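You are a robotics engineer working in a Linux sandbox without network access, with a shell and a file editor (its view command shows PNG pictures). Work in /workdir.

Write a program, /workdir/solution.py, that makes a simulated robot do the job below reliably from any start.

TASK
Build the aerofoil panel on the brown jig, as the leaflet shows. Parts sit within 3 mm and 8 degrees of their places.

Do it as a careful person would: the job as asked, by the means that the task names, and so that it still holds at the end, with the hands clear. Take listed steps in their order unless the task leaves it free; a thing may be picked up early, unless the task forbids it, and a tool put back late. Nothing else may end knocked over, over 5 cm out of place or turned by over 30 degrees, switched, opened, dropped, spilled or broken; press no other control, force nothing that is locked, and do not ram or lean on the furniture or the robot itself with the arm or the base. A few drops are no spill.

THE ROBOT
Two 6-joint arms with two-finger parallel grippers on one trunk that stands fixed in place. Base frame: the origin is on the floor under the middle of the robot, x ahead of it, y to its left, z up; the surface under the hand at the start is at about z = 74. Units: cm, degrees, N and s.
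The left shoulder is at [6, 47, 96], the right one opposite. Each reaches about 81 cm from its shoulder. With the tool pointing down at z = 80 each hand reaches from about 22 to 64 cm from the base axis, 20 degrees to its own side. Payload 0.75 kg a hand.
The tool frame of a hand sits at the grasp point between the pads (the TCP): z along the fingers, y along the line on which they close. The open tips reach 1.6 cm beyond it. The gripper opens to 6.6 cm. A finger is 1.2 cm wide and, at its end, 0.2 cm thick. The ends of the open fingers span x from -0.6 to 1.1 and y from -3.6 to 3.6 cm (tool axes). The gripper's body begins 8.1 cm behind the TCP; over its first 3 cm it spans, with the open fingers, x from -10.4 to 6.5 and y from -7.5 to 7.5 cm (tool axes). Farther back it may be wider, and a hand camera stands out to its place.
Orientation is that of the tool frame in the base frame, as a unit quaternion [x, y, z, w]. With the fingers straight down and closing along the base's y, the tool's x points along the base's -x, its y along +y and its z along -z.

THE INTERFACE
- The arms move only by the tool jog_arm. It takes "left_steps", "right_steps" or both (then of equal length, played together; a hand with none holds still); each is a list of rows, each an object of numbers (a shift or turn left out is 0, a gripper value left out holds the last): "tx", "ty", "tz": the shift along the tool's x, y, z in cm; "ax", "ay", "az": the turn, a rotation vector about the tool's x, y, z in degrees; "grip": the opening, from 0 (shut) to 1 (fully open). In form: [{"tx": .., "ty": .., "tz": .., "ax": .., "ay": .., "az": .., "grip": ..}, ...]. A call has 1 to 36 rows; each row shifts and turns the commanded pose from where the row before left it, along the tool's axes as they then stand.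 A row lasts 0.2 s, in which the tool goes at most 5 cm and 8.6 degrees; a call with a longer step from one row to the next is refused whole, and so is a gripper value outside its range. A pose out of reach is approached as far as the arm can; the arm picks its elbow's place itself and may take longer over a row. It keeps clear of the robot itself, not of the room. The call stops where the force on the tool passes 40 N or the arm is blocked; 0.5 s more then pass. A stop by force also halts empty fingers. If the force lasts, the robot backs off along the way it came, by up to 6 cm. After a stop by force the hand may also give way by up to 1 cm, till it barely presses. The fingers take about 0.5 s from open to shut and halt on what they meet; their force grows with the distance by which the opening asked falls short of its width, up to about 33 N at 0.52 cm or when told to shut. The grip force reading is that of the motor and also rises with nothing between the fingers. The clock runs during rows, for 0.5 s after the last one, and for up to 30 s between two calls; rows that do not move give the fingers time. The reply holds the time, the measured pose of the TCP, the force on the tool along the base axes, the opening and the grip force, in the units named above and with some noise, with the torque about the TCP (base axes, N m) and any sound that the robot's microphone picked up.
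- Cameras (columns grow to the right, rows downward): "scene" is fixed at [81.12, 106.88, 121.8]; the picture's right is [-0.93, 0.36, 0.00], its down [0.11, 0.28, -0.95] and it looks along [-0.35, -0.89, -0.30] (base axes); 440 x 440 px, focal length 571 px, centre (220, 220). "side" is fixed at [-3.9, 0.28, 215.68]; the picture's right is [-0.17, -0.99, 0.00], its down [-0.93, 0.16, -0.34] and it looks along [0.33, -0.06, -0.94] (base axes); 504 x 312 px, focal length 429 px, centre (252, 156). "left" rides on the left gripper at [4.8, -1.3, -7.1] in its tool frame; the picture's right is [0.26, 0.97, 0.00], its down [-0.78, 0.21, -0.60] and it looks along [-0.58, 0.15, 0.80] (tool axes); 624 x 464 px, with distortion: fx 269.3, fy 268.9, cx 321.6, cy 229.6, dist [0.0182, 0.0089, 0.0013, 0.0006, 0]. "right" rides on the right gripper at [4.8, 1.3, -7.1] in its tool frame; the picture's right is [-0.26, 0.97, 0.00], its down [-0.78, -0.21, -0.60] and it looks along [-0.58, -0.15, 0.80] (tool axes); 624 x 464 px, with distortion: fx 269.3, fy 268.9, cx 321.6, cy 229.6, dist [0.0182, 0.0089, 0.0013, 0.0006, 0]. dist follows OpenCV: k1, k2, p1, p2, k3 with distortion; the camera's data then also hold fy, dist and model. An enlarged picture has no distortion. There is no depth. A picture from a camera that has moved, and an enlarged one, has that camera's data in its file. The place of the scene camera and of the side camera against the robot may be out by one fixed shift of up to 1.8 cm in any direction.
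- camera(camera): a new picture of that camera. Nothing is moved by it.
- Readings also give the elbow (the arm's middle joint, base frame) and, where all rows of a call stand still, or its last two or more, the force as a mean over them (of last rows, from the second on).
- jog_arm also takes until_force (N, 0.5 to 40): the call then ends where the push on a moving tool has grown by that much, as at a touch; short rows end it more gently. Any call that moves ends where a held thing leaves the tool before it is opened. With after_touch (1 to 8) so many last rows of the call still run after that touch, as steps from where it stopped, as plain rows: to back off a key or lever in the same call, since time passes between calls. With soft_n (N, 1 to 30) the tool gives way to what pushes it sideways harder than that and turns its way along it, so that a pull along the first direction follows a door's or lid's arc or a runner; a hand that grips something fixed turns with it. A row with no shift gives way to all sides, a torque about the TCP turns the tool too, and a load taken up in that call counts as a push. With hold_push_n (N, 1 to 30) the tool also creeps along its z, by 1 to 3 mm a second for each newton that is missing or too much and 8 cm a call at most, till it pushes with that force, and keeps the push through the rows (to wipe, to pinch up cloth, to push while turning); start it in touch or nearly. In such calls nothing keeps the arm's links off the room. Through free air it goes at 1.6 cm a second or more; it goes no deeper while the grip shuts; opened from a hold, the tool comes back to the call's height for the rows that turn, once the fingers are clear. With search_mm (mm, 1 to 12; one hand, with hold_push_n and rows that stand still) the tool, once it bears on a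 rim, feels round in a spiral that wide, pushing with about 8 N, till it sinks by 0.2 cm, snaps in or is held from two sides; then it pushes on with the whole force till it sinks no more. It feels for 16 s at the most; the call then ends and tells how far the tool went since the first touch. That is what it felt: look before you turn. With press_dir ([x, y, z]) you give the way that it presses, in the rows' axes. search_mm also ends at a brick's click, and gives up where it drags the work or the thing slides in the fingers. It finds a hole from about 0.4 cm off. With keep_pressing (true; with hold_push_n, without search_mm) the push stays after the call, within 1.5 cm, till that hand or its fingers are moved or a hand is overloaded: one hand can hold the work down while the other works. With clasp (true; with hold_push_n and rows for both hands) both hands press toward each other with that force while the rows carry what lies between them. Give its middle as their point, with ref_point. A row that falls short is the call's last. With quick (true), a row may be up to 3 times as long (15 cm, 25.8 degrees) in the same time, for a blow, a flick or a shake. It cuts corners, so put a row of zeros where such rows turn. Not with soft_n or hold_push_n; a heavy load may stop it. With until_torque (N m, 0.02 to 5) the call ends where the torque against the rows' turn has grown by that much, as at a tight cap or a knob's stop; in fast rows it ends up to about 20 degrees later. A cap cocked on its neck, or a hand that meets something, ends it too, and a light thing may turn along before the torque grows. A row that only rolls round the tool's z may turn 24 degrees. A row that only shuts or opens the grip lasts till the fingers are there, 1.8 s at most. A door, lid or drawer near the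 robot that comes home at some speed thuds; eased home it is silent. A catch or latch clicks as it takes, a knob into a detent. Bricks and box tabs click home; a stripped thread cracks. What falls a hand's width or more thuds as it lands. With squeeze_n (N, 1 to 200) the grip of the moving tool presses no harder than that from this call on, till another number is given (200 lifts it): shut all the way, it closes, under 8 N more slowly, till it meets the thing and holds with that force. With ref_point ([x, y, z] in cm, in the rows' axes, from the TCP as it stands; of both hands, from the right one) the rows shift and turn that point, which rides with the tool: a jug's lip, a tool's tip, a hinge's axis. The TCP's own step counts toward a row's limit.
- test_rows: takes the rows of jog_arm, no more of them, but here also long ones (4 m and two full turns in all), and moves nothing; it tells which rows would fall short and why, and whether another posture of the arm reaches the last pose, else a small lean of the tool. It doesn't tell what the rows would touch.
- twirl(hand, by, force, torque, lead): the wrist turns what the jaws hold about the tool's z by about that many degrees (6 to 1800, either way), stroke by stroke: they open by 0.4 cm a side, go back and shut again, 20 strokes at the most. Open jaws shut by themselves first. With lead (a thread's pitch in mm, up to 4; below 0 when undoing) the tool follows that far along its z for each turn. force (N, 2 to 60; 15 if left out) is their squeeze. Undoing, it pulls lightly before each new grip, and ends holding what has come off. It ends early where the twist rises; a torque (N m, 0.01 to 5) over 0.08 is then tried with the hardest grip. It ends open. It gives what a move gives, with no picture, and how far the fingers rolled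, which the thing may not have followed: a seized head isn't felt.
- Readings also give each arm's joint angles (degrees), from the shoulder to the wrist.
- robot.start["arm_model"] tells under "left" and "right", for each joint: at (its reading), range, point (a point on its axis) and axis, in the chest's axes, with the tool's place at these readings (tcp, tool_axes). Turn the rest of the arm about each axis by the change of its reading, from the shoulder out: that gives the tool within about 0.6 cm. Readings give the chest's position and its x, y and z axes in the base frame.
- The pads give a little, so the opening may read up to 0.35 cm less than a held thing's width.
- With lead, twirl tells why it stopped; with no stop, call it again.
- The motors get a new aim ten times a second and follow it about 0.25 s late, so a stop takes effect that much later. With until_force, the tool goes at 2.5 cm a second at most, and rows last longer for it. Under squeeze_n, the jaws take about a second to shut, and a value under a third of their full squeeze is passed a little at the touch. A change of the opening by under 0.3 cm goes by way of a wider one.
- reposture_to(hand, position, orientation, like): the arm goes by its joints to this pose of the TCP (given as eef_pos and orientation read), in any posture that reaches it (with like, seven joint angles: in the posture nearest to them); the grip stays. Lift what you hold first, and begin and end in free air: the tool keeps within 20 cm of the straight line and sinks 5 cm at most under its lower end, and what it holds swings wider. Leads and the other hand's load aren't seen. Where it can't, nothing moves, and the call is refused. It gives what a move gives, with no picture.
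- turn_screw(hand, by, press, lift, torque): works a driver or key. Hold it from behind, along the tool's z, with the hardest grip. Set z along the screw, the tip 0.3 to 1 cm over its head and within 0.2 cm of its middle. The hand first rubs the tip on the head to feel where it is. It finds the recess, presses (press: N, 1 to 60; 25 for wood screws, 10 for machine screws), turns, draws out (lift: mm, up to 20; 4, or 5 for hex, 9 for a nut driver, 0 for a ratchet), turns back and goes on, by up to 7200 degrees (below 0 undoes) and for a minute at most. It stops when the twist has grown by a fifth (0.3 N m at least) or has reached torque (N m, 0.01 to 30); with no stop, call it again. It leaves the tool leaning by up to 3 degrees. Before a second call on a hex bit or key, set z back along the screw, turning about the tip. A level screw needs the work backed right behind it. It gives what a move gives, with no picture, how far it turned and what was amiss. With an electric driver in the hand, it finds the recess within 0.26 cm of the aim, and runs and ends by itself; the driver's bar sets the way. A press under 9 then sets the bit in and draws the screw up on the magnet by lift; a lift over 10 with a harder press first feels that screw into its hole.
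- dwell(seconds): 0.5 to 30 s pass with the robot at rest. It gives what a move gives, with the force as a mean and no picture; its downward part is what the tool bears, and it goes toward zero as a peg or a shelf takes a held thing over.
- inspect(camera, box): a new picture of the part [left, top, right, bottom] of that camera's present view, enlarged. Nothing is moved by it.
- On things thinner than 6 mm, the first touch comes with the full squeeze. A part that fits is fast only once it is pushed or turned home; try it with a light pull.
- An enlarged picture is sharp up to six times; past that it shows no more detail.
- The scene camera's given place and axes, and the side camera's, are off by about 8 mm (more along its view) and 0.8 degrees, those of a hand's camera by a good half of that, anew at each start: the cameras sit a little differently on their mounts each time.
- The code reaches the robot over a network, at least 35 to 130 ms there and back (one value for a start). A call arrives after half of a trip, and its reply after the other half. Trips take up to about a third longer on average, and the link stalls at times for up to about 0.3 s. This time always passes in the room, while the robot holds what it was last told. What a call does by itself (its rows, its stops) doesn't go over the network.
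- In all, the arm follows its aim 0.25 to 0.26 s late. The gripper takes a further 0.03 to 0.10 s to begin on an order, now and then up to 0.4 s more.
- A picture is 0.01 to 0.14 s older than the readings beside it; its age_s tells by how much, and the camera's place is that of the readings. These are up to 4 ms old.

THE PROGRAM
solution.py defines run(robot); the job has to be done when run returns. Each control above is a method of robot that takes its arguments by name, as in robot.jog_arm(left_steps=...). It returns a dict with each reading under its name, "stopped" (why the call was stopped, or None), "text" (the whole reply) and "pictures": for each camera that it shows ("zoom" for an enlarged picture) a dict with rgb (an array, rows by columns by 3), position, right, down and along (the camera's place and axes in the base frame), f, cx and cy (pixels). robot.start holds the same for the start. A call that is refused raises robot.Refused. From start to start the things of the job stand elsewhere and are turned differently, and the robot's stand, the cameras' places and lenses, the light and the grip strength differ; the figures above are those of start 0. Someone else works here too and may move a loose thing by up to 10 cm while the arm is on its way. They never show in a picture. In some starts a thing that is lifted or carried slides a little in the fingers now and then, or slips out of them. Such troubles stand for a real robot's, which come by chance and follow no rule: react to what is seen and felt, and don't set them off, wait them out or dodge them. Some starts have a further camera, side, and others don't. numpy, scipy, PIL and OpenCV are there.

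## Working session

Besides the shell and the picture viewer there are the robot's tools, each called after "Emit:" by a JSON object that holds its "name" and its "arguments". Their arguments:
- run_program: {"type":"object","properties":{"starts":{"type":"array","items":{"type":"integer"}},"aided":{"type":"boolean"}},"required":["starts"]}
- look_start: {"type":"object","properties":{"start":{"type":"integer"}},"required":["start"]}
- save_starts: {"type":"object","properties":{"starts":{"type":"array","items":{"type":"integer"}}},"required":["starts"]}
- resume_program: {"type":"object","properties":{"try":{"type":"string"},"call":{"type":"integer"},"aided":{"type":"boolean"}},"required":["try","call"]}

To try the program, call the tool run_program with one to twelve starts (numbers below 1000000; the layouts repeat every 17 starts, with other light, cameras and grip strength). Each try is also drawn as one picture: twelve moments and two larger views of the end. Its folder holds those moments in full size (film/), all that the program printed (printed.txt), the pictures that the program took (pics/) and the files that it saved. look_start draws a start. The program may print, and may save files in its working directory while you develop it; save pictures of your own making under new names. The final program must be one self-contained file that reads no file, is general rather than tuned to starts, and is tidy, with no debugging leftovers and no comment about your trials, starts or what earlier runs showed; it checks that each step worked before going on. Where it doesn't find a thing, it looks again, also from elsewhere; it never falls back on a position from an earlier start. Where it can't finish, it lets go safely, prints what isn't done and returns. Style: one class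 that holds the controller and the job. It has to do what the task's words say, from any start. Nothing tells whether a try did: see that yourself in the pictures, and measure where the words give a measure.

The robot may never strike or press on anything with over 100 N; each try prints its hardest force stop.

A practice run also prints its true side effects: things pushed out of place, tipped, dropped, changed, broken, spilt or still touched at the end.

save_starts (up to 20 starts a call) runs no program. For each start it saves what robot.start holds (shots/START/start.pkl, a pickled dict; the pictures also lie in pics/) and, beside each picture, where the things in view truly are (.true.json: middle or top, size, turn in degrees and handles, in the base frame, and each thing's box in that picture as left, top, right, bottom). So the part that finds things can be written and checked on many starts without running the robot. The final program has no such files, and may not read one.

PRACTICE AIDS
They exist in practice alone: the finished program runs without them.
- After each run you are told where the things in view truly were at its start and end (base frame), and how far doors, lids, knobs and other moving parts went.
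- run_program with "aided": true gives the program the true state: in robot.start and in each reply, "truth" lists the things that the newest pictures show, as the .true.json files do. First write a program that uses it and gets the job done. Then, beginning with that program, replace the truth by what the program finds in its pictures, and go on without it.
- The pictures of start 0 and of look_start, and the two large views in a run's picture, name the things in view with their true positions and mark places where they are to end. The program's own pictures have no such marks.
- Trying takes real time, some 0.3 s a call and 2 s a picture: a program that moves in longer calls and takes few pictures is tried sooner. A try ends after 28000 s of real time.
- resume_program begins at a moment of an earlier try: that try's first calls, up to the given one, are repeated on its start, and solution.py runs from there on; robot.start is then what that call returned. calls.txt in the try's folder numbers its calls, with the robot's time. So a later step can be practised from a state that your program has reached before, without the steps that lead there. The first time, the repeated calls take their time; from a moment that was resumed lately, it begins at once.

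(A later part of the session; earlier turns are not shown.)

```bash
cd /workdir; cat src/a_geom.py src/b_view.py src/c_arm.py
```

```text
"""Builds the aerofoil panel on its jig with two soft arms that are steered by their hand cameras."""
from collections import namedtuple
from functools import lru_cache

import cv2
import numpy as np
from scipy.sparse.csgraph import dijkstra
from scipy.spatial import ConvexHull
from scipy.spatial.transform import Rotation


# ---------------------------------------------------------------- poses (4 x 4 matrices, cm and degrees)

def pose(p=(0, 0, 0), R=None):
    p, R = np.asarray(p, float), np.eye(3) if R is None else np.asarray(R)
    T = np.zeros(np.broadcast_shapes(p.shape[:-1], R.shape[:-2]) + (4, 4))
    T[..., :3, :3], T[..., :3, 3], T[..., 3, 3] = R, p, 1
    return T


def shift(x=0.0, y=0.0, z=0.0):
    return pose(np.stack(np.broadcast_arrays(x, y, z), -1))


def spin(axis, degrees):
    i, j = {"x": (1, 2), "y": (2, 0), "z": (0, 1)}[axis]
    c, s = np.cos(np.radians(degrees)), np.sin(np.radians(degrees))
    T = np.tile(np.eye(4), np.shape(c) + (1, 1))
    T[..., i, i], T[..., i, j], T[..., j, i], T[..., j, j] = c, -s, s, c
    return T


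def inv(T):
    R = np.swapaxes(T[..., :3, :3], -1, -2)
    return pose(-(R @ T[..., :3, 3:])[..., 0], R)


def exp6(v):
    """The pose of a shift and a rotation vector."""
    v = np.array(v, float)
    return pose(v[..., :3], Rotation.from_rotvec(v[..., 3:], degrees=True).as_matrix())


def log6(T):
    turns = Rotation.from_matrix(T[..., :3, :3].reshape(-1, 3, 3).copy()).as_rotvec(degrees=True)
    return np.concatenate([T[..., :3, 3], turns.reshape(T.shape[:-2] + (3,))], -1)


def adjoint(T):
    """Turns a small motion in the frame T into the same motion in the frame that T is given in."""
    R = T[:3, :3]
    return np.block([[R, np.radians(np.cross(T[:3, 3], R.T).T)], [np.zeros((3, 3)), R]])


def carry(T, points):
    return np.asarray(points, float) @ np.swapaxes(T[..., :3, :3], -1, -2) + (T[..., None, :3, 3] if T.ndim > 2 else T[:3, 3])


def unit(v):
    v = np.asarray(v, float)
    return v / np.maximum(np.linalg.norm(v, axis=-1, keepdims=True), 1e-12)


def apart(A, B):
    """Distance and angle between two poses."""
    v = log6(inv(A) @ B)
    return np.linalg.norm(v[..., :3], axis=-1), np.linalg.norm(v[..., 3:], axis=-1)


def heading(T):
    return np.degrees(np.arctan2(T[..., 1, 0], T[..., 0, 0]))


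def wrap(degrees):
    return (degrees + 180.0) % 360.0 - 180.0


def doubt(*sigmas):
    """A covariance from six standard deviations, or from one for the shifts and one for the turns."""
    return np.diag(np.repeat(sigmas, 6 // len(sigmas)) ** 2.0)


def grid(*axes):
    return [a.ravel() for a in np.meshgrid(*axes, indexing="ij")]


def shortest_path(lengths, start, end):
    """The length and the nodes of the shortest path in a graph; no nodes if there is none."""
    totals, before = dijkstra(lengths, indices=start, return_predecessors=True)
    path = [end] if np.isfinite(totals[end]) else []
    while path and path[0] != start:
        path.insert(0, before[path[0]])
    return totals[end], path


def pointing(yaw=0.0, ahead=0.0, aside=0.0):
    """The tool pointing down and closing along y, then leant toward +x and +y, then turned about z."""
    return spin("z", yaw) @ spin("x", aside) @ spin("y", 180 - np.asarray(ahead, float))


def leaning(yaw, lean, toward):
    """The tool pointing down and turned about z, then leant toward a heading."""
    return spin("z", toward) @ spin("y", -lean) @ pointing(yaw - toward)


def backed(tool, distance):
    """A tool's pose drawn back, half along the fingers and half straight up."""
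    return pose(np.asarray(distance)[..., None] * unit([0, 0, 1] - tool[..., :3, 2])) @ tool


# ---------------------------------------------------------------- shapes

def ear_clip(polygon):
    """Index triples that fill a plane polygon."""
    P = np.asarray(polygon, float)

    def side(a, b, c):
        return (b[0] - a[0]) * (c[..., 1] - a[1]) - (b[1] - a[1]) * (c[..., 0] - a[0])

    left = list(range(len(P)))
    if sum(side(P[0], P[i], P[i + 1]) for i in range(1, len(P) - 1)) < 0:
        left.reverse()
    triples = []
    while len(left) > 3:
        for k in range(len(left)):
            a, b, c = left[k - 1], left[k], left[(k + 1) % len(left)]
            rest = P[[i for i in left if i not in (a, b, c)]]
            inside = (side(P[a], P[b], rest) > 0) & (side(P[b], P[c], rest) > 0) & (side(P[c], P[a], rest) > 0)
            if side(P[a], P[b], P[c]) >= 0 and not inside.any():
                break
        triples.append((a, b, c))
        del left[k]
    return triples + [tuple(left)]


class Shape:
    """A rigid form: triangles that hide things, edges that a picture can show, and convex solids to keep off."""

    def __init__(self):
        self.triangles = np.zeros((0, 3, 3))
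        self.edges = np.zeros((0, 4, 3))      # two ends and the normals of the two faces
        self.sharp = np.zeros(0, bool)        # the others show only as an outline
        self.solids = []                      # points along the edges, and face planes
        self.cloud = np.zeros((0, 3))         # all those points

    def add_edges(self, rows, sharp):
        self.edges = np.concatenate([self.edges, rows])
        self.sharp = np.r_[self.sharp, np.broadcast_to(sharp, len(rows))]

    def add_face(self, ring):
        normal = np.cross(ring, np.roll(ring, -1, 0)).sum(0)
        flat = np.delete(ring, np.argmax(abs(normal)), 1)
        self.triangles = np.concatenate([self.triangles, ring[np.array(ear_clip(flat))]])

    def add_solid(self, corners):
        hull = ConvexHull(corners)
        lines = [hull.points[hull.vertices]]
        for k, (triple, neighbours) in enumerate(zip(hull.simplices, hull.neighbors)):
            for opposite, other in enumerate(neighbours):
                if other > k and hull.equations[k, :3] @ hull.equations[other, :3] < 0.97:
                    a, b = hull.points[np.delete(triple, opposite)]
                    lines.append(np.linspace(a, b, int(min(np.linalg.norm(b - a) / 0.45, 40)) + 2)[1:-1])
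        self.solids.append((np.concatenate(lines), np.unique(hull.equations.round(4), axis=0)))
        self.cloud = np.concatenate([self.cloud, *lines])
        return self

    def loft(self, a, b, caps=(True, True), rims=(True, True), hollow=False, seams=True, solid=True):
        """The body between two rings of points, or the hole between them. A "foot" rim stands on something."""
        a, b = np.asarray(a, float), np.asarray(b, float)
        axis = unit(np.cross(a, np.roll(a, -1, 0)).sum(0))
        if axis @ (b.mean(0) - a.mean(0)) < 0:
            a, b, axis = a[::-1], b[::-1], -axis
        a2, b2 = np.roll(a, -1, 0), np.roll(b, -1, 0)
        walls = unit(np.cross(b2 - a, b - a2)) * (-1 if hollow else 1)
        before = np.roll(walls, 1, 0)
        self.triangles = np.concatenate([self.triangles, np.stack([a, a2, b2], 1), np.stack([a, b2, b], 1)])
        if seams:
            self.add_edges(np.stack([a, b, before, walls], 1), (before * walls).sum(1) < 0.85)
        for ring, following, normal, cap, rim in ((a, a2, -axis, caps[0], rims[0]), (b, b2, axis, caps[1], rims[1])):
            if rim:
                other = walls if rim == "foot" else np.broadcast_to(normal, walls.shape)
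                self.add_edges(np.stack([ring, following, walls, other], 1), True)
            if cap:
                self.add_face(ring)
        if solid and not hollow:
            self.add_solid(np.r_[a, b])
        return self

    def box(self, x, y, z, standing=False, **options):
        return self.loft(rectangle(x, y, z[0]), rectangle(x, y, z[1]), rims=("foot" if standing else True, True), **options)

    def prism(self, profile, y, **options):
        """A profile in x and z, drawn out along y."""
        return self.loft([(u, y[0], w) for u, w in profile], [(u, y[1], w) for u, w in profile], **options)

    def add(self, other, place):
        self.triangles = np.concatenate([self.triangles, carry(place, other.triangles)])
        self.add_edges(np.concatenate([carry(place, other.edges[:, :2]), other.edges[:, 2:] @ place[:3, :3].T], 1), other.sharp)
        return self

    def rests(self):
        """The poses in which the shape lies still on the plane z = 0, with its middle over the origin."""
        hull, middle = ConvexHull(self.cloud), self.solids[0][0].mean(0)
        found = []
        for plane in hull.equations[np.argsort(hull.equations[:, 2])]:
            height = -(plane[:3] @ middle + plane[3])
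            foot = middle + (height - 0.002) * plane[:3]
            if (hull.equations[:, :3] @ foot + hull.equations[:, 3]).max() < 0 and all(T[2, :3] @ plane[:3] > -0.97 for T in found):
                turn = Rotation.align_vectors([[0, 0, -1]], [plane[:3]])[0].as_matrix()
                found.append(pose([0, 0, height], turn) @ pose(-middle))
        return np.array(found)

    def ends(self):
        """Points on the axes of the shape, near its ends."""
        low, high = self.solids[0][0].min(0), self.solids[0][0].max(0)
        return (low + high) / 2 + np.r_[np.eye(3)[:2], -np.eye(3)[:2]] * np.maximum((high - low) / 2 - 0.4, 0)

    def points(self, step):
        """Points along the edges, with the number of the edge that each lies on."""
        a, b = self.edges[:, 0], self.edges[:, 1]
        counts = np.maximum(1, np.round(np.linalg.norm(b - a, axis=1) / step)).astype(int)
        index = np.repeat(np.arange(len(a)), counts)
        t = (np.arange(len(index)) - (np.cumsum(counts) - counts)[index] + 0.5) / counts[index]
        return a[index] + t[:, None] * (b - a)[index], index

    def gap(self, points, far):
        """How near points come to the solids (below 0: inside), up to far."""
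        def within(chosen, corners):
            for axis, (low, high) in enumerate(zip(corners.min(0) - far, corners.max(0) + far)):
                values = points[chosen, axis]
                chosen = chosen[(values > low) & (values < high)]
            return chosen

        result = np.full(len(points), float(far))
        close = within(np.arange(len(points)), self.cloud)
        for corners, planes in self.solids if len(close) else ():
            near = within(close, corners)
            result[near] = np.minimum(result[near], (points[near] @ planes[:, :3].T + planes[:, 3]).max(1))
        return result

    def clearance(self, other, places, far):
        """How near another shape comes at each of its places in this one's frame, up to far."""
        result = np.full(len(places), float(far))
        low, high = other.cloud.min(0), other.cloud.max(0)
        middles, halves = carry(places, [(low + high) / 2])[:, 0], abs(places[:, :3, :3]) @ (high - low) / 2 + far
        near = ((middles + halves > self.cloud.min(0)) & (middles - halves < self.cloud.max(0))).all(1)
        if near.any():
            for a, b, T in ((self, other, places[near]), (other, self, inv(places[near]))):
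                result[near] = np.minimum(result[near], a.gap(carry(T, b.cloud).reshape(-1, 3), far).reshape(len(T), -1).min(1))
        return result


def rectangle(x, y, z):
    return [(x[0], y[0], z), (x[1], y[0], z), (x[1], y[1], z), (x[0], y[1], z)]


def circle(u, v, radius, n=16):
    t = np.arange(n) * 2 * np.pi / n
    return np.c_[u + radius * np.cos(t), v + radius * np.sin(t)]


def level(ring, z):
    return [(u, v, z) for u, v in ring]


def span(middle, half):
    return middle - half, middle + half


def hidden(points, triangles, slack=0.04):
    """Which points lie behind a triangle; both are given in a camera's frame."""
    result = np.zeros(len(points), bool)
    triangles = triangles[triangles[:, :, 2].max(1) > 0.5]
    if not len(points) or not len(triangles):
        return result
    flat = (points[:, :2] / points[:, 2:]).astype(np.float32)
    corners = (triangles[:, :, :2] / np.maximum(triangles[:, :, 2:], 1e-3)).astype(np.float32)
    low, high = corners.min(1), corners.max(1)
    near = ((low <= flat.max(0)) & (high >= flat.min(0))).all(1)
    triangles, low, high = triangles[near], low[near], high[near]
    i, j = np.nonzero((flat[:, :1] >= low[:, 0]) & (flat[:, :1] <= high[:, 0])
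                      & (flat[:, 1:] >= low[:, 1]) & (flat[:, 1:] <= high[:, 1]))
    a, b, c = triangles[:, 0], triangles[:, 1], triangles[:, 2]
    sides = np.stack([np.cross(a, b), np.cross(b, c), np.cross(c, a)], 1)
    volume = (sides[:, 0] * c).sum(1)
    weights = np.einsum("nkd,nd->nk", sides[j], points[i]) / np.where(abs(volume) < 1e-9, np.inf, volume)[j, None]
    behind = (weights.min(1) > 0) & (weights.sum(1) > 1 + slack / np.linalg.norm(points[i], axis=1))
    result[i[behind]] = True
    return result


# ---------------------------------------------------------------- pictures

Fit = namedtuple("Fit", "place spread share quality count")


def grown(mask, size):
    return cv2.dilate(mask.astype(np.uint8), np.ones((size, size), np.uint8)) > 0


def closed(mask, size):
    """A mask with its gaps filled; ~closed(~mask) is one without its specks."""
    return ~grown(~grown(mask, size), size)


class View:
    """One picture without distortion. Its camera's place in the room and what screens the view are set by its taker."""

    maps = {}

    def __init__(self, picture):
        self.f, self.centre = float(picture["f"]), np.array([picture["cx"], picture["cy"]]) - 0.5
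        axes = np.c_[picture["right"], picture["down"], picture["along"]]
        self.camera = pose(picture["position"], Rotation.from_matrix(axes).as_matrix())
        self.rgb = picture["rgb"].astype(np.float32)
        self.height, self.width = self.rgb.shape[:2]
        self.valid = np.ones((self.height, self.width), np.uint8)
        if "dist" in picture:
            key = (self.f, picture["fy"], *self.centre, *picture["dist"])
            if key not in View.maps:
                K = np.array([[self.f, 0, self.centre[0]], [0, picture["fy"], self.centre[1]], [0, 0, 1]])
                ideal = K.copy()
                ideal[1, 1] = self.f
                View.maps[key] = cv2.initUndistortRectifyMap(
                    K, np.array(picture["dist"], float), None, ideal, (self.width, self.height), cv2.CV_32FC1)
            self.rgb = np.maximum(cv2.remap(self.rgb, *View.maps[key], cv2.INTER_CUBIC, borderMode=cv2.BORDER_REPLICATE), 0)
            self.valid = cv2.remap(self.valid, *View.maps[key], cv2.INTER_NEAREST)
        self.valid = cv2.erode(self.valid, np.ones((7, 7), np.uint8), borderValue=0)
        self.tone = cv2.GaussianBlur(self.rgb, (0, 0), 0.6) + 25.0

    def pixel(self, points):
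        """Pixels of points that are given in the camera's frame."""
        return self.f * points[..., :2] / np.maximum(points[..., 2:], 1e-3) + self.centre

    def project(self, points):
        return self.pixel(carry(inv(self.camera), points))

    def ground(self, pixels, z):
        """Where the rays of pixels meet a level plane."""
        flat = (np.asarray(pixels, float) - self.centre) / self.f
        rays = np.concatenate([flat, np.ones(flat.shape[:-1] + (1,))], -1) @ self.camera[:3, :3].T
        return self.camera[:3, 3] + rays * (z - self.camera[2, 3]) / np.minimum(rays[..., 2:], -1e-3)

    def inside(self, pixels):
        u, v = np.moveaxis(np.round(np.clip(pixels, -1, 9999)).astype(int), -1, 0)
        ok = (u >= 0) & (v >= 0) & (u < self.width) & (v < self.height)
        ok[ok] = self.valid[v[ok], u[ok]] > 0
        return ok

    @staticmethod
    def sample(image, pixels):
        if not pixels.size:
            return np.zeros(pixels.shape[:-1] + image.shape[2:], image.dtype)
        pixels = np.clip(pixels, -9, 9999).astype(np.float32)
        flat = pixels.reshape(len(pixels), -1, 2)
        values = cv2.remap(image, flat[..., 0], flat[..., 1], cv2.INTER_LINEAR, borderMode=cv2.BORDER_REPLICATE)
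        return values.reshape(pixels.shape[:-1] + image.shape[2:])

    def silhouette(self, shape, place, mask=None, corner=(0, 0)):
        """Paints the solids of a shape, whose place is in the camera's frame, into a mask with this corner."""
        mask = np.zeros_like(self.valid) if mask is None else mask
        for cloud, _ in shape.solids:
            seen = carry(place, cloud)
            pixels = np.clip(self.pixel(seen[seen[:, 2] > 1]) - corner, -4000, 4000)
            if len(pixels) > 2:
                cv2.fillConvexPoly(mask, cv2.convexHull(np.round(pixels * 4).astype(np.int32)), 1, shift=2)
        return mask

    def edges(self, shape, place, screens, spacing=3.0):
        """Points on the edges of a shape that the camera sees, their normals in the picture, and their edges' numbers.

        The shape's place and the other triangles that may hide it are given in the camera's frame."""
        depth = max(6.0, np.linalg.norm(carry(place, shape.edges[:, 0]), axis=1).mean())
        points, index = shape.points(spacing * depth / self.f)
        edges = shape.edges[index]
        toward = unit(inv(place)[:3, 3] - points)
        facing = np.stack([(edges[:, 2] * toward).sum(1), (edges[:, 3] * toward).sum(1)], 1)
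        keep = (facing.max(1) > 0.03) & (shape.sharp[index] | (facing.min(1) <= 0.03))
        seen = carry(place, points)
        keep &= (seen[:, 2] > 2) & self.inside(self.pixel(seen))
        keep[keep] = ~hidden(seen[keep], np.concatenate([screens, carry(place, shape.triangles)]))
        tangent = self.pixel(carry(place, points + 0.01 * unit(edges[:, 1] - edges[:, 0]))) - self.pixel(seen)
        keep &= np.linalg.norm(tangent, axis=1) * seen[:, 2] / self.f > 0.002
        return points[keep], unit(tangent[keep])[:, ::-1] * [1, -1], index[keep]

    @staticmethod
    def rarity(normals):
        """Weights for edge points, so that the few that run across count as much as the many that run along."""
        bins = (np.arctan2(*normals.T) % np.pi / np.pi * 12).astype(int) % 12
        counts = np.bincount(bins, minlength=12)
        weights = 1 / (8 + counts + np.roll(counts, 1) + np.roll(counts, -1))[bins]
        return weights / weights.sum()

    def steps_across(self, pixels, normals, reach):
        """For each point the three clearest colour steps along its normal: offsets and strengths."""
        offsets = np.arange(-reach - 1.5, reach + 1.6, 0.5)
        along = normals[:, ::-1] * [1, -1]
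        line = pixels[:, None] + offsets[:, None] * normals[:, None]
        tone = sum(self.sample(self.tone, line + k * along[:, None]) for k in (-1.2, 0, 1.2)) / 3
        slope = tone[:, 2:] - tone[:, :-2]
        size = np.linalg.norm(slope, axis=2)
        slope = slope / cv2.blur(tone, (9, 1))[:, 1:-1]
        strength = np.linalg.norm(slope + 1.5 * (slope - slope.mean(2, keepdims=True)), axis=2)
        before, here, after = size[:, :-2], size[:, 1:-1], size[:, 2:]
        peaks = np.where((here >= before) & (here > after), strength[:, 1:-1], 0)
        exact = offsets[2:-2] + 0.25 * (before - after) / np.minimum(before - 2 * here + after, -1e-9)
        best = np.argsort(-peaks, axis=1)[:, :3]
        return np.take_along_axis(exact, best, 1), np.take_along_axis(peaks, best, 1)

    def fit(self, shape, expected, spread, screens, reaches=(4, 2), start=None):
        """Lays a shape's edges on those of the picture. Its place is in the camera's frame, its spread in its own.

        The shape may also show a little stouter or slimmer than it is, and points of one edge count for less each.
        Gives the place, its covariance, and the share (plain and by rarity) and the number of the points that were found."""
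        prior = np.pad(np.linalg.inv(spread), (0, 1))
        prior[6, 6] = 0.025 ** -2
        place = expected if start is None else start
        for reach in reaches:
            points, normals, index = self.edges(shape, place, screens)
            if len(points) < 8:
                return Fit(expected, spread, 0.0, 0.0, 0)
            seen = carry(place, points)
            offsets, strengths = self.steps_across(self.pixel(seen), normals, reach)
            clarity = np.clip((strengths - 0.035) / 0.1, 0, 1) / (1 + np.bincount(index)[index, None] / 10)
            slope = np.c_[normals, -(normals * seen[:, :2]).sum(1) / seen[:, 2]] * (self.f / seen[:, 2:]) @ place[:3, :3]
            J = np.c_[slope, np.radians(np.cross(points, slope)), (slope * unit(shape.edges[index, 2:].sum(1))).sum(1)]
            x, gone, rows = np.zeros(7), np.r_[log6(inv(expected) @ place), 0], np.arange(len(points))
            for k in range(9):
                misses = offsets - (J @ x)[:, None]
                weights = clarity * np.exp(-(misses / max(0.7, 1.2 * reach * 0.75 ** k)) ** 2)
                best = weights.argmax(1)
                miss, weight = misses[rows, best], weights[rows, best] / 0.5
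                H = prior + J.T @ (J * weight[:, None])
                x += np.linalg.solve(H, J.T @ (weight * miss) - prior @ (gone + x))
            place = place @ exp6(x[:6])
        found = ((abs(misses) < 0.9) & (strengths > 0.05)).any(1)
        quality = (np.exp(-(misses / 0.9) ** 2) * np.clip(strengths / 0.1, 0, 1) ** 2).max(1) @ self.rarity(normals)
        return Fit(place, np.linalg.inv(H)[:6, :6], found.mean(), quality, int(found.sum()))

    def scores(self, outline, places, width):
        """How clear a step there is, about width pixels wide, under edge points at each of many places."""
        points, normals, _ = outline
        smooth = np.log(cv2.GaussianBlur(self.tone, (0, 0), 0.6 * width))
        smooth += 1.5 * (smooth - smooth.mean(2, keepdims=True))
        result = []
        for batch in np.array_split(places, len(places) // 2000 + 1):
            pixels = self.pixel(carry(batch, points))
            step = self.sample(smooth, pixels + width * normals) - self.sample(smooth, pixels - width * normals)
            result.append((np.tanh(np.linalg.norm(step, axis=2) / 0.5) * self.inside(pixels)) @ self.rarity(normals))
        return np.concatenate(result)


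# ---------------------------------------------------------------- the arms

class Arm:
    """The geometry of one arm (waist, shoulder, elbow, forearm roll, wrist pitch, tool roll) and what is known of it."""

    USED = [0, 1, 3, 4, 5, 6]
    PLAY = np.array([0.33, 0.8, 0.35, 0.12, 0.12, 0.12])    # how far friction keeps a moving joint behind its aim

    def __init__(self, name, start):
        model = start["arm_model"][name]
        at, point, axis = (np.array(model[key])[self.USED] for key in ("at", "point", "axis"))
        self.name, self.side = name, np.sign(point[1, 1])
        self.signs = np.array([np.sign(axis[0, 2]), 1, 1] * 2)[[0, 1, 2, 3, 4, 0]]
        self.limits = np.sort(np.array(model["range"])[self.USED] * self.signs[:, None], axis=1)
        self.shoulder = point[1] + start["chest position"]
        self.upper = carry(inv(spin("z", at[0] * self.signs[0]) @ spin("y", at[1])), point[2] - point[1]) * [1, 0, 1]
        self.forearm = np.linalg.norm(point[4] - point[2])
        self.hand = np.linalg.norm(model["tcp"] - point[4])
        self.home = shift(30, 42 * self.side, 104) @ pointing()
        self.errors = np.zeros(15)      # of the joints' zeros, the hand's seat and the shoulder's place
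        self.trim = np.eye(4)           # what the last picture added to these, valid near where it was taken
        self.slack = np.zeros(6)        # where in its play each joint's aim stands
        self.sag = np.zeros(6)          # the load as last seen in free air
        self.adrift, self.parked = True, False
        self.held = self.hold = self.anchor = self.span = self.body = None
        self.misses = 0                 # how often the held part did not go in by this grasp
        self.update(start)
        self.aim = self.q.copy()
        self.mount = inv(self.forward(self.q)) @ View(start["pictures"][name]).camera

    def elbow(self, q):
        return shift(*self.shoulder) @ spin("z", q[..., 0]) @ spin("y", q[..., 1]) @ shift(*self.upper)

    def forward(self, q):
        """The tool's pose as the motors read it."""
        wrist = self.elbow(q) @ spin("y", q[..., 2]) @ shift(z=self.forearm)
        return wrist @ spin("z", q[..., 3]) @ spin("y", q[..., 4]) @ spin("z", q[..., 5]) @ shift(z=self.hand)

    def inverse(self, T):
        """Joint angles for poses, elbow up and wrist bent down; not a number where they are out of reach."""
        x, y, z = np.moveaxis(T[..., :3, 3] - self.hand * T[..., :3, 2] - self.shoulder, -1, 0)
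        upper, crank = np.linalg.norm(self.upper), np.arctan2(self.upper[0], self.upper[2])
        cosine = (x * x + y * y + z * z - upper ** 2 - self.forearm ** 2) / (2 * upper * self.forearm)
        bend = np.arccos(np.where(abs(cosine) < 1, cosine, np.nan))
        slope = np.arctan2(np.hypot(x, y), z) - np.arctan2(self.forearm * np.sin(bend), upper + self.forearm * np.cos(bend))
        q = np.degrees([np.arctan2(y, x), slope - crank, bend + crank])
        R = inv(spin("z", q[0]) @ spin("y", q[1] + q[2])) @ T
        wrist = np.degrees([np.arctan2(R[..., 1, 2], R[..., 0, 2]), np.arccos(np.clip(R[..., 2, 2], -1, 1)),
                            np.arctan2(R[..., 2, 1], -R[..., 2, 0])])
        return np.moveaxis(np.concatenate([q, wrist]), 0, -1)

    def update(self, reply):
        """Takes the readings, each of them rounded, together to find the joint angles."""
        read = {key[len(self.name) + 1:]: np.array(value) for key, value in reply.items() if key.startswith(self.name + "_")}
        q = read["joint angles"][self.USED] * self.signs + np.r_[np.zeros((1, 6)), np.eye(6) * 0.1]
        tool = pose(read["eef_pos"], Rotation.from_quat(read["orientation"]).as_matrix())
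        misses = np.c_[log6(inv(tool) @ self.forward(q)) / np.repeat([0.012, 0.04], 3),
                       (self.elbow(q)[:, :3, 3] - read["elbow"]) / 0.012, (q - q[0]) / 0.035]
        self.q = q[0] - 0.1 * np.linalg.lstsq((misses[1:] - misses[0]).T, misses[0], rcond=None)[0]
        self.width, self.force = float(read["grip_width"]), read["force"]

    def calibrated(self, q, errors):
        return pose(errors[..., 12:]) @ self.forward(q + errors[..., :6]) @ exp6(errors[..., 6:12])

    def tool(self, q=None):
        """Where the fingers truly are at these joint readings."""
        return self.trim @ self.calibrated(self.q if q is None else q, self.errors)

    def joints(self, tool):
        """The joint readings at which the fingers truly are at this pose."""
        return self.inverse(pose(-self.errors[12:]) @ inv(self.trim) @ tool @ inv(exp6(self.errors[6:12]))) - self.errors[:6]

    def room(self, q):
        """By how many degrees a posture stays inside the joints' ranges, short of a straight elbow or wrist."""
        low, high = self.limits[:, 0].copy(), self.limits[:, 1].copy()
        low[2:5], high[3] = (28, -115, 10), 115
        return np.nan_to_num(np.minimum(q - low, high - q).min(-1), nan=-99.0)

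    def droop(self, q):
        """How far the aim has to stand off each joint for it to bear the arm's weight."""
        heights = (self.forward(q + np.r_[np.zeros((1, 6)), np.eye(6)]) @ shift(z=-10))[:, 2, 3]
        return (heights[1:] - heights[0]) * [0, 1.38, 0.93, 5.7, 4, 0]

    def load(self):
        """How far the aim stands off each joint beyond what weight and friction account for."""
        return self.aim - self.slack - self.droop(self.q) - self.q

    def strain(self):
        """How far beyond the hand its aim lies because it bears on something."""
        return self.forward(self.q + self.load() - self.sag)[:3, 3] - self.forward(self.q)[:3, 3]

    def grips(self, width):
        return max(width - 0.55, 0.4 * width) < self.width < width + 0.4

    def spine(self, q):
        """Points along the forearm (eight) and on to the hand's body."""
        elbow, tool = self.elbow(q)[..., :3, 3], self.forward(q)
        wrist, body = (tool[..., :3, 3] - back * tool[..., :3, 2] for back in (self.hand, 10))
        return np.moveaxis(np.concatenate([np.linspace(elbow, wrist, 8), np.linspace(wrist, body, 4)[1:]]), 0, -2)


def elbow_room(one, q_one, other, q_other):
    """The room between the forearm of either arm and the other arm."""
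    distances = np.linalg.norm(one.spine(q_one)[..., None, :] - other.spine(q_other)[..., None, :, :], axis=-1)
    distances[..., 8:, 8:] = np.inf
    return distances.min((-1, -2)) - 11
```

```bash
cd /workdir; cat src/d_shapes.py src/d_kinds.py
```

```text
# ---------------------------------------------------------------- the things (x along the chord, y along the span)

TABLE = 74.0
BOARD = 1.85                                  # the jig's thickness; its origin is the middle of its top
STATIONS = np.array([-16.2, -11.5, -6.9, -2.3, 2.3, 6.9, 11.5, 16.2])
TABS = (-5.4, 5.2)


def fingers(width):
    """The ends of the two fingers in the tool's frame; the picture shows only their outline."""
    shape = Shape()
    for s in (-1, 1):
        shape.loft(rectangle((-0.26, 0.74), (s * width / 2, s * (width / 2 + 0.18)), 1.62),
                   rectangle((-1.73, 1.58), (s * (width / 2 + 0.41), s * (width / 2 + 1.97)), -2.5), rims=(True, False))
    shape.sharp[:] = False
    return shape


def finger_screens(width):
    shape = Shape()
    for s in (-1, 1):
        shape.loft(rectangle((-0.3, 0.8), (s * (width / 2 - 0.02), s * (width / 2 + 0.24)), 1.68),
                   rectangle((-3.7, 2.8), (s * (width / 2 + 0.83), s * (width / 2 + 3.9)), -7.0), solid=False)
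        shape.box((-1, 3.05), (s * (width / 2 + 0.88), s * (width / 2 + 2.5)), (-7, -5.1), solid=False)
    return shape.triangles


def opened(width, by=1.4):
    return np.round(np.minimum(width + by, 6.6), 1)


@lru_cache(None)
def gripper(width):
    """The hand as solids. All but the ends of the fingers are grown by the room that they need."""
    shape = Shape()
    shape.triangles = finger_screens(width)
    for s in (-1, 1):
        rings = [rectangle(x, (s * (width / 2 + inner), s * (width / 2 + outer)), z) for z, x, inner, outer in
                 ((1.62, (-0.26, 0.74), 0, 0.18), (-2.5, (-1.8, 1.65), 0.3, 2.0), (-8, (-4.0, 3.2), 0.3, 4.0))]
        shape.add_solid(rings[0] + rings[1]).add_solid(rings[1] + rings[2])
    for x, y, z in ((span(0, 3.1), span(0, 8.3), (-11.6, -7.0)), ((2.5, 7.2), span(0, 3.0), (-11, -5.8)),
                    ((-11.6, -3), span(0, 3.2), (-15.4, -8.9)), (span(0, 3.9), span(0, 3.9), (-25, -11))):
        shape.add_solid(rectangle(x, y, z[0]) + rectangle(x, y, z[1]))
    return shape


def jig():
    shape = Shape().box(span(0, 9.47), span(0, 18.96), (-BOARD, 0), True, caps=(False, False))
    for y in STATIONS:
        half = 0.34 if abs(y) > 16 else 0.24
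        for x in TABS:
            shape.loft(rectangle(span(x, 0.75), span(y, half), -0.19), rectangle(span(x, 0.84), span(y, half + 0.09), 0),
                       caps=(False, False), rims=("foot", True), hollow=True, seams=False)
    shape.prism([(-8.5, 0), (-7.53, 0), (-8.11, 0.38), (-8.58, 0.38)], span(0, 16.5))
    for x in (-2.2, 1.8):
        shape.box(span(x, 0.15), span(0, 1.2), (0, 0.46), True)
    for end in (-1, 1):
        for s in (-1, 1):
            shape.loft(rectangle((-3.28 + s * 0.425, -3.28 + s), (end * 16.68, end * 18.3), 0),
                       rectangle((-3.28 + s * 0.6, -3.28 + s), (end * 16.68, end * 18.3), 0.71), rims=("foot", True))
        shape.loft(rectangle(span(-3.28, 0.44), (end * 17.65, end * 18.4), 0),
                   rectangle(span(-3.28, 0.44), (end * 17.8, end * 18.4), 0.71), rims=("foot", True))
    return shape


NOSE = [(-3.87, 2.59), (-4.77, 2.55), (-5.9, 2.37), (-6.87, 2.08), (-7.49, 1.83), (-8.07, 1.4), (-8.27, 0.93), (-8.07, 0.52),
        (-7.49, 0.16), (-6.75, 0)]


def rib(half, holes):
    def tab(x):
        return [(x - 0.71, 0), (x - 0.71, -0.95), (x - 0.56, -1.1), (x + 0.56, -1.1), (x + 0.71, -0.95), (x + 0.71, 0)]

    profile = (NOSE + tab(TABS[0]) + [(-3.87, 0), (-3.72, 0.15), (-3.72, 0.8), (-2.86, 0.8), (-2.86, 0.15), (-2.71, 0)] + tab(TABS[1])
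               + [(8.73, 0), (8.73, 0.28), (6.2, 1.02), (3.51, 1.7), (3.36, 1.56), (3.36, 0.98), (2.5, 0.98), (2.5, 1.8), (2.35, 1.96),
                  (0.7, 2.24), (-1.0, 2.46), (-2.71, 2.58), (-2.86, 2.43), (-2.86, 1.8), (-3.72, 1.8), (-3.72, 2.44)])
    shape = Shape().prism(profile, span(0, half), solid=False)
    for ring in ([p for p in profile if p[1] >= 0], tab(TABS[0]), tab(TABS[1])):
        shape.add_solid([(x, y, z) for x, z in ring for y in span(0, half)])
    ring = circle(0, 0, 1, 14)
    for x, z, radius, length in holes:
        shape.prism(ring * radius + [x, z] + np.sign(ring[:, :1]) * [length, 0], span(0, half), caps=(False, False), hollow=True, seams=False)
    return shape


def nose_block():
    """Its origin lies 6 cm before the jig's."""
    profile = [(2.08, 0), (2.23, 0.15), (2.23, 2.59)] + [(x + 6, z) for x, z in NOSE[1:]]
    return Shape().prism([(x, max(z, 0.12)) for x, z in profile], span(0, 2.05)).add_solid(rectangle((-0.8, 2.1), span(0, 1.9), 0) + [(0, 0, 1)])


def pitot():
    shape = nose_block().loft(rectangle((-0.46, 1.25), span(0, 0.29), 2.3), rectangle((-0.46, 1.25), span(0, 0.29), 4.58), rims=(False, True))
    ring = circle(0, 4.3, 0.15, 12)
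    return shape.loft([(-3.45, *p) for p in ring], [(-0.46, *p) for p in ring], rims=(False, False))


def tray():
    def ring(x, y, z):
        return rectangle(span(0, x), span(0, y), z)

    bare = dict(caps=(False, False), solid=False)
    shape = Shape().add_solid(ring(1.69, 2.04, 1.55) + ring(1.69, 2.04, 0.25) + ring(1.55, 1.9, 0))
    shape.loft(ring(1.69, 2.04, 0.25), ring(1.69, 2.04, 1.55), **bare)
    shape.loft(ring(1.55, 1.9, 0), ring(1.69, 2.04, 0.25), rims=(True, False), **bare)
    shape.loft(ring(0.63, 1.19, 0), ring(0.63, 1.19, 1.39), rims=(True, False), hollow=True, **bare)
    shape.loft(ring(0.63, 1.19, 1.39), ring(0.77, 1.33, 1.55), hollow=True, **bare)
    for inner, outer in ((ring(0.77, 1.33, 1.549), ring(1.69, 2.04, 1.55)), (ring(0.63, 1.19, 0), ring(1.55, 1.9, 0.001))):
        shape.loft(inner, outer, rims=(False, False), seams=False, **bare)
    return shape


def servo():
    shape = Shape().box(span(0, 0.595), span(0, 1.15), (0, 2.28)).box(span(0, 0.595), span(0, 1.59), (1.58, 1.79))
    ring = circle(0, 0.56, 0.575)
    return shape.loft(level(ring, 2.28), level(ring, 2.66), rims=("foot", True)).loft(level(ring, 2.86), level(ring, 3.03))


def spar():
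    return Shape().box(span(0, 0.4), span(0, 17.6), span(0, 0.4))


def tube():
    return Shape().prism(circle(0, 0, 0.4, 24), span(0, 17.6))


def rack():
    """Its origin is the middle of its top."""
    return Shape().box(span(0, 7.0), span(0, 10.4), (-1.6, 0), True)


def stand():
    """The two bars that the spars lie on, with their pegs. Its origin is the middle between their tops."""
    shape = Shape()
    for y in (-11, 11):
        shape.box(span(0, 4.4), span(y, 0.8), (-1.2, 0), True)
        for x in (-3.65, -2.35, -0.65, 0.65, 2.35, 3.65):
            shape.box(span(x, 0.14), span(y, 0.8), (0, 0.6), True)
    return shape


def leaflet():
    """Its origin is the middle of its front foot; only its front shows edges."""
    front = np.array([(0, -21, 0.45), (0, 21, 0.45), (14.7, 21, 26.1), (14.7, -21, 26.1)])
    shape = Shape().loft(front, front + [0.15, 0, -0.1], solid=False)
    return shape.add_solid([(x, y, z) for x, z in ((-0.1, 0), (-0.1, 0.5), (14.7, 26.3), (30, 0)) for y in (-21, 21)])


def trunk():
    """The slab that the arms stand on, in the base frame."""
    return Shape().add_solid([(x, y, z) for x in (-20, 17.5) for y in (-70, 70) for z in (60, 84)])


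def room():
    """The table, the other work on its left half and the wall at its right end, in the jig's frame."""
    shape = Shape().add_solid([(x, y, z) for x in (-26, 44) for y in (-56, 130) for z in (-9, -BOARD)])
    shape.add_solid([(x, y, z) for x in (-26, 44) for y in (47.5, 130) for z in (-9, 0.8)])
    return shape.add_solid([(x, y, z) for x in (-90, 44) for y in (-70, -55.3) for z in (-9, 70)])


def jaws(width, floor, frames=np.eye(4), xs=(0,), leans=(0,), cost=0.0):
    """Grasps that close along a frame's y and reach down to its z = floor: the tool's pose, the width and a cost."""
    x, lean, flip = grid(xs, leans, (0, 180))
    tools = shift(x, 0, floor + 0.5 * abs(np.sin(np.radians(lean)))) @ pointing(0, lean) @ spin("z", flip) @ shift(-0.24, 0, -1.62)
    return [(frame @ tool, width, cost + abs(slant) / 45) for frame in frames.reshape(-1, 4, 4) for tool, slant in zip(tools, lean)]


def all_round(axis, width, middle, depth=0.3):
    """Grasps from every side that close along an axis of a part."""
    frame = {"x": spin("z", 90), "y": np.eye(4), "z": spin("x", 90)}[axis]
    return jaws(width, -depth, pose(middle) @ frame @ spin("y", np.arange(0, 360, 30)), cost=3)


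class Kind:
    """A kind of part: its form, its colour by warmth (red over blue), redness (over green) and brightness, and its grasps."""

    def __init__(self, name, shape, colour, grasps, spots, turns=(), twins=(), squeeze=200, drops=(0,), white=None,
                 looks_like="", shoves=(), play=(0.3, 0.3, 0.6, 3, 6, 2), clarity=0.1):
        self.name, self.shape, self.colour, self.squeeze = name, shape, colour, squeeze
        self.turns = np.array([np.eye(4), *turns])       # those that leave it looking the same
        self.twins = np.reshape(twins, (-1, 4, 4))       # those that could be mistaken for it
        self.drops = np.array(drops)                     # the heights from which it slides home by itself
        self.spots = np.array(spots)                     # where it may be pressed on
        self.shoves = shoves                             # where, and which way, it may be pushed from the side
        self.looks_like = looks_like                     # other kinds whose colour some of it has
        self.white = white                               # points on a white piece of it
        self.play = play                                 # how far it may lie off its seat
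        self.clarity = clarity                           # how well it has to show there
        self.long = bool(np.ptp(shape.cloud[:, 1]) > 30)
        self.rests = shape.rests()
        self.grasps = [grasp for grasp in grasps if shape.clearance(gripper(round(grasp[1] + 0.2, 1)), grasp[0][None], 0.1)[0] > 0]


def kinds():
    ends, across, leans = (np.eye(4), spin("z", 180)), spin("z", 90), np.arange(-45, 46, 15)
    bar_spots, rib_spots = [(0, y, 0.4) for y in (-13.8, 0, 13.8)], [(-4.6, 0, 2.55), (0, 0, 2.33), (4.2, 0, 1.52)]

    def upset(axis, height):
        return shift(z=height) @ spin(axis, 180)

    def bar_grasps(floor):
        return [grasp for y in np.arange(-3, 4) * 4.6 for grasp in jaws(0.8, floor, across, [y], leans, abs(y) / 3)]

    def rib_grasps(width):
        upright = [grasp for x, floor, cost in ((-6.8, 0.8, 5), (-4.5, 1.1, 3), (-2.1, 1.1, 1), (-0.1, 1.1, 0), (1.9, 0.7, 1), (4.6, 0.3, 3),
                                                (6.6, 0.15, 5)) for grasp in jaws(width, floor, xs=[x], leans=leans, cost=cost)]
        return (upright + jaws(width, -1.2, spin("y", 180), (-1.9, 2.1), (-45, 0, 45), 3)
                + jaws(2.5, 0.03 - width / 2, shift(-1, 0, 1.25) @ spin("x", np.array([90, -90])), leans=(-20, 0, 20), cost=3))

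    def nose_grasps():
        return all_round("y", 4.1, (0.4, 0, 1.3)) + all_round("x", 4.5, (0, 0, 1.0), 0.4) + all_round("z", 2.55, (1.2, 0, 1.28))

    return {kind.name: kind for kind in (
        Kind("spruce spar", spar(), lambda warm, red, bright: (warm > 0.32) & (red < 0.4), bar_grasps(-0.28), bar_spots,
             [end @ spin("y", roll) for end in ends for roll in (0, 90, 180, 270)][1:], looks_like="plywood rib"),
        Kind("carbon tube", tube(), lambda warm, red, bright: (bright < -0.55) & (abs(warm) < 0.25), bar_grasps(-0.35), bar_spots,
             [end @ spin("y", roll) for end in ends for roll in (0, -30, -15, 15, 30)][1:]),
        Kind("plywood rib", rib(0.2, [(-5.89, 1.16, 0.58, 0), (-0.23, 1.13, 0.51, 1.22)]),
             lambda warm, red, bright: (warm > 0.15) & (warm < 0.46), rib_grasps(0.4), rib_spots, looks_like="spruce spar"),
        Kind("end rib", rib(0.3, [(-0.3, 1.55, 0.25, 0)]),
             lambda warm, red, bright: (warm < -0.15) & (bright < -0.4), rib_grasps(0.6), rib_spots, looks_like="plywood rib, servo"),
        Kind("foam block", nose_block(), lambda warm, red, bright: (warm < -0.12) & (warm > -0.45) & (red < 0.48 * warm),
             jaws(4.1, 1.65, xs=[1.1], leans=leans) + nose_grasps(), [(0.8, 0, 2.48)],
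             twins=[ends[1], upset("x", 2.6), upset("y", 2.6)], squeeze=8, drops=(1.05,), play=(0.8, 0.1, 0.5, 1, 9, 1), clarity=1.55,
             shoves=[((-2.27, 0, 0.87), (1, 0, 0)), ((2.23, 0, 0.5), (-1, 0, 0))]),
        Kind("tray", tray(), lambda warm, red, bright: (bright > 0.11) & (abs(warm - 0.05) < 0.14),
             jaws(3.38, 0.72, across, (-0.8, 0, 0.8), np.arange(-30, 31, 10)) + jaws(4.08, 0.8, leans=leans, cost=1)
             + all_round("x", 3.38, (0, 0, 0.8)) + all_round("y", 4.08, (0, 0, 0.8))
             + all_round("z", 1.55, (1.15, 0, 0.78)) + all_round("z", 1.55, (-1.15, 0, 0.78)),
             [(-1.23, 0, 1.55), (1.23, 0, 1.55)], ends[1:], [upset("x", 1.55)], drops=(0, 1.75)),
        Kind("servo", servo(), lambda warm, red, bright: (warm < -0.42) & (bright > -1.05),
             jaws(1.19, 1.65, across, leans=leans) + jaws(2.3, 1.85, leans=leans, cost=1.5)
             + all_round("x", 1.19, (0, 0, 1.1), 0.2) + all_round("y", 2.3, (0, 0, 0.8), 0.2), [(0, 0.4, 3.03)],
             twins=ends[1:], drops=(0, 0.4), white=level(circle(0, 0.56, 0.35, 8), 2.95)),
        Kind("pitot block", pitot(), lambda warm, red, bright: (warm > 0.8) & (red > 0.42),
             jaws(0.58, 3.0, xs=[0.4], leans=leans) + all_round("y", 0.58, (0.4, 0, 3.7), 0.2) + nose_grasps(), [(0.4, 0, 4.58)],
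             twins=ends[1:]))}


class Thing:
    """Something in the room. A part has a kind, and a seat once it lies where it belongs."""

    def __init__(self, shape, place=None, kind=None):
        self.shape, self.place, self.kind = shape, place, kind
        self.seat, self.merit = None, 0.0
        self.felt_at = None     # where it was last known to be in the fingers
        self.stuck = False      # it lies near its seat and pressing did not bring it home


class Seat:
    """Where a part belongs on the jig, and how deep it goes in between its neighbours."""

    def __init__(self, name, place, depth):
        self.name, self.place, self.depth = name, place, depth


def leaflet_steps():
    bays = (STATIONS[1:] + STATIONS[:-1]) / 2 + [0.05, 0, 0, 0, 0, 0, -0.05]
    return ([Seat("spruce spar", shift(-3.28, 0, 0.4), 0.7)]
            + [Seat("end rib" if abs(y) > 16 else "plywood rib", shift(y=y), 1.1) for y in STATIONS]
            + [Seat("foam block", shift(-6, y), 2.6) for y in np.delete(bays, 3)]
            + [Seat("tray", shift(-0.2), 2.5), Seat("servo", shift(-0.2), 1.55), Seat("spruce spar", shift(-3.29, 0, 2.2), 0.8),
               Seat("carbon tube", shift(2.93, 0, 1.38), 1.0), Seat("pitot block", shift(-6), 2.6)])
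```

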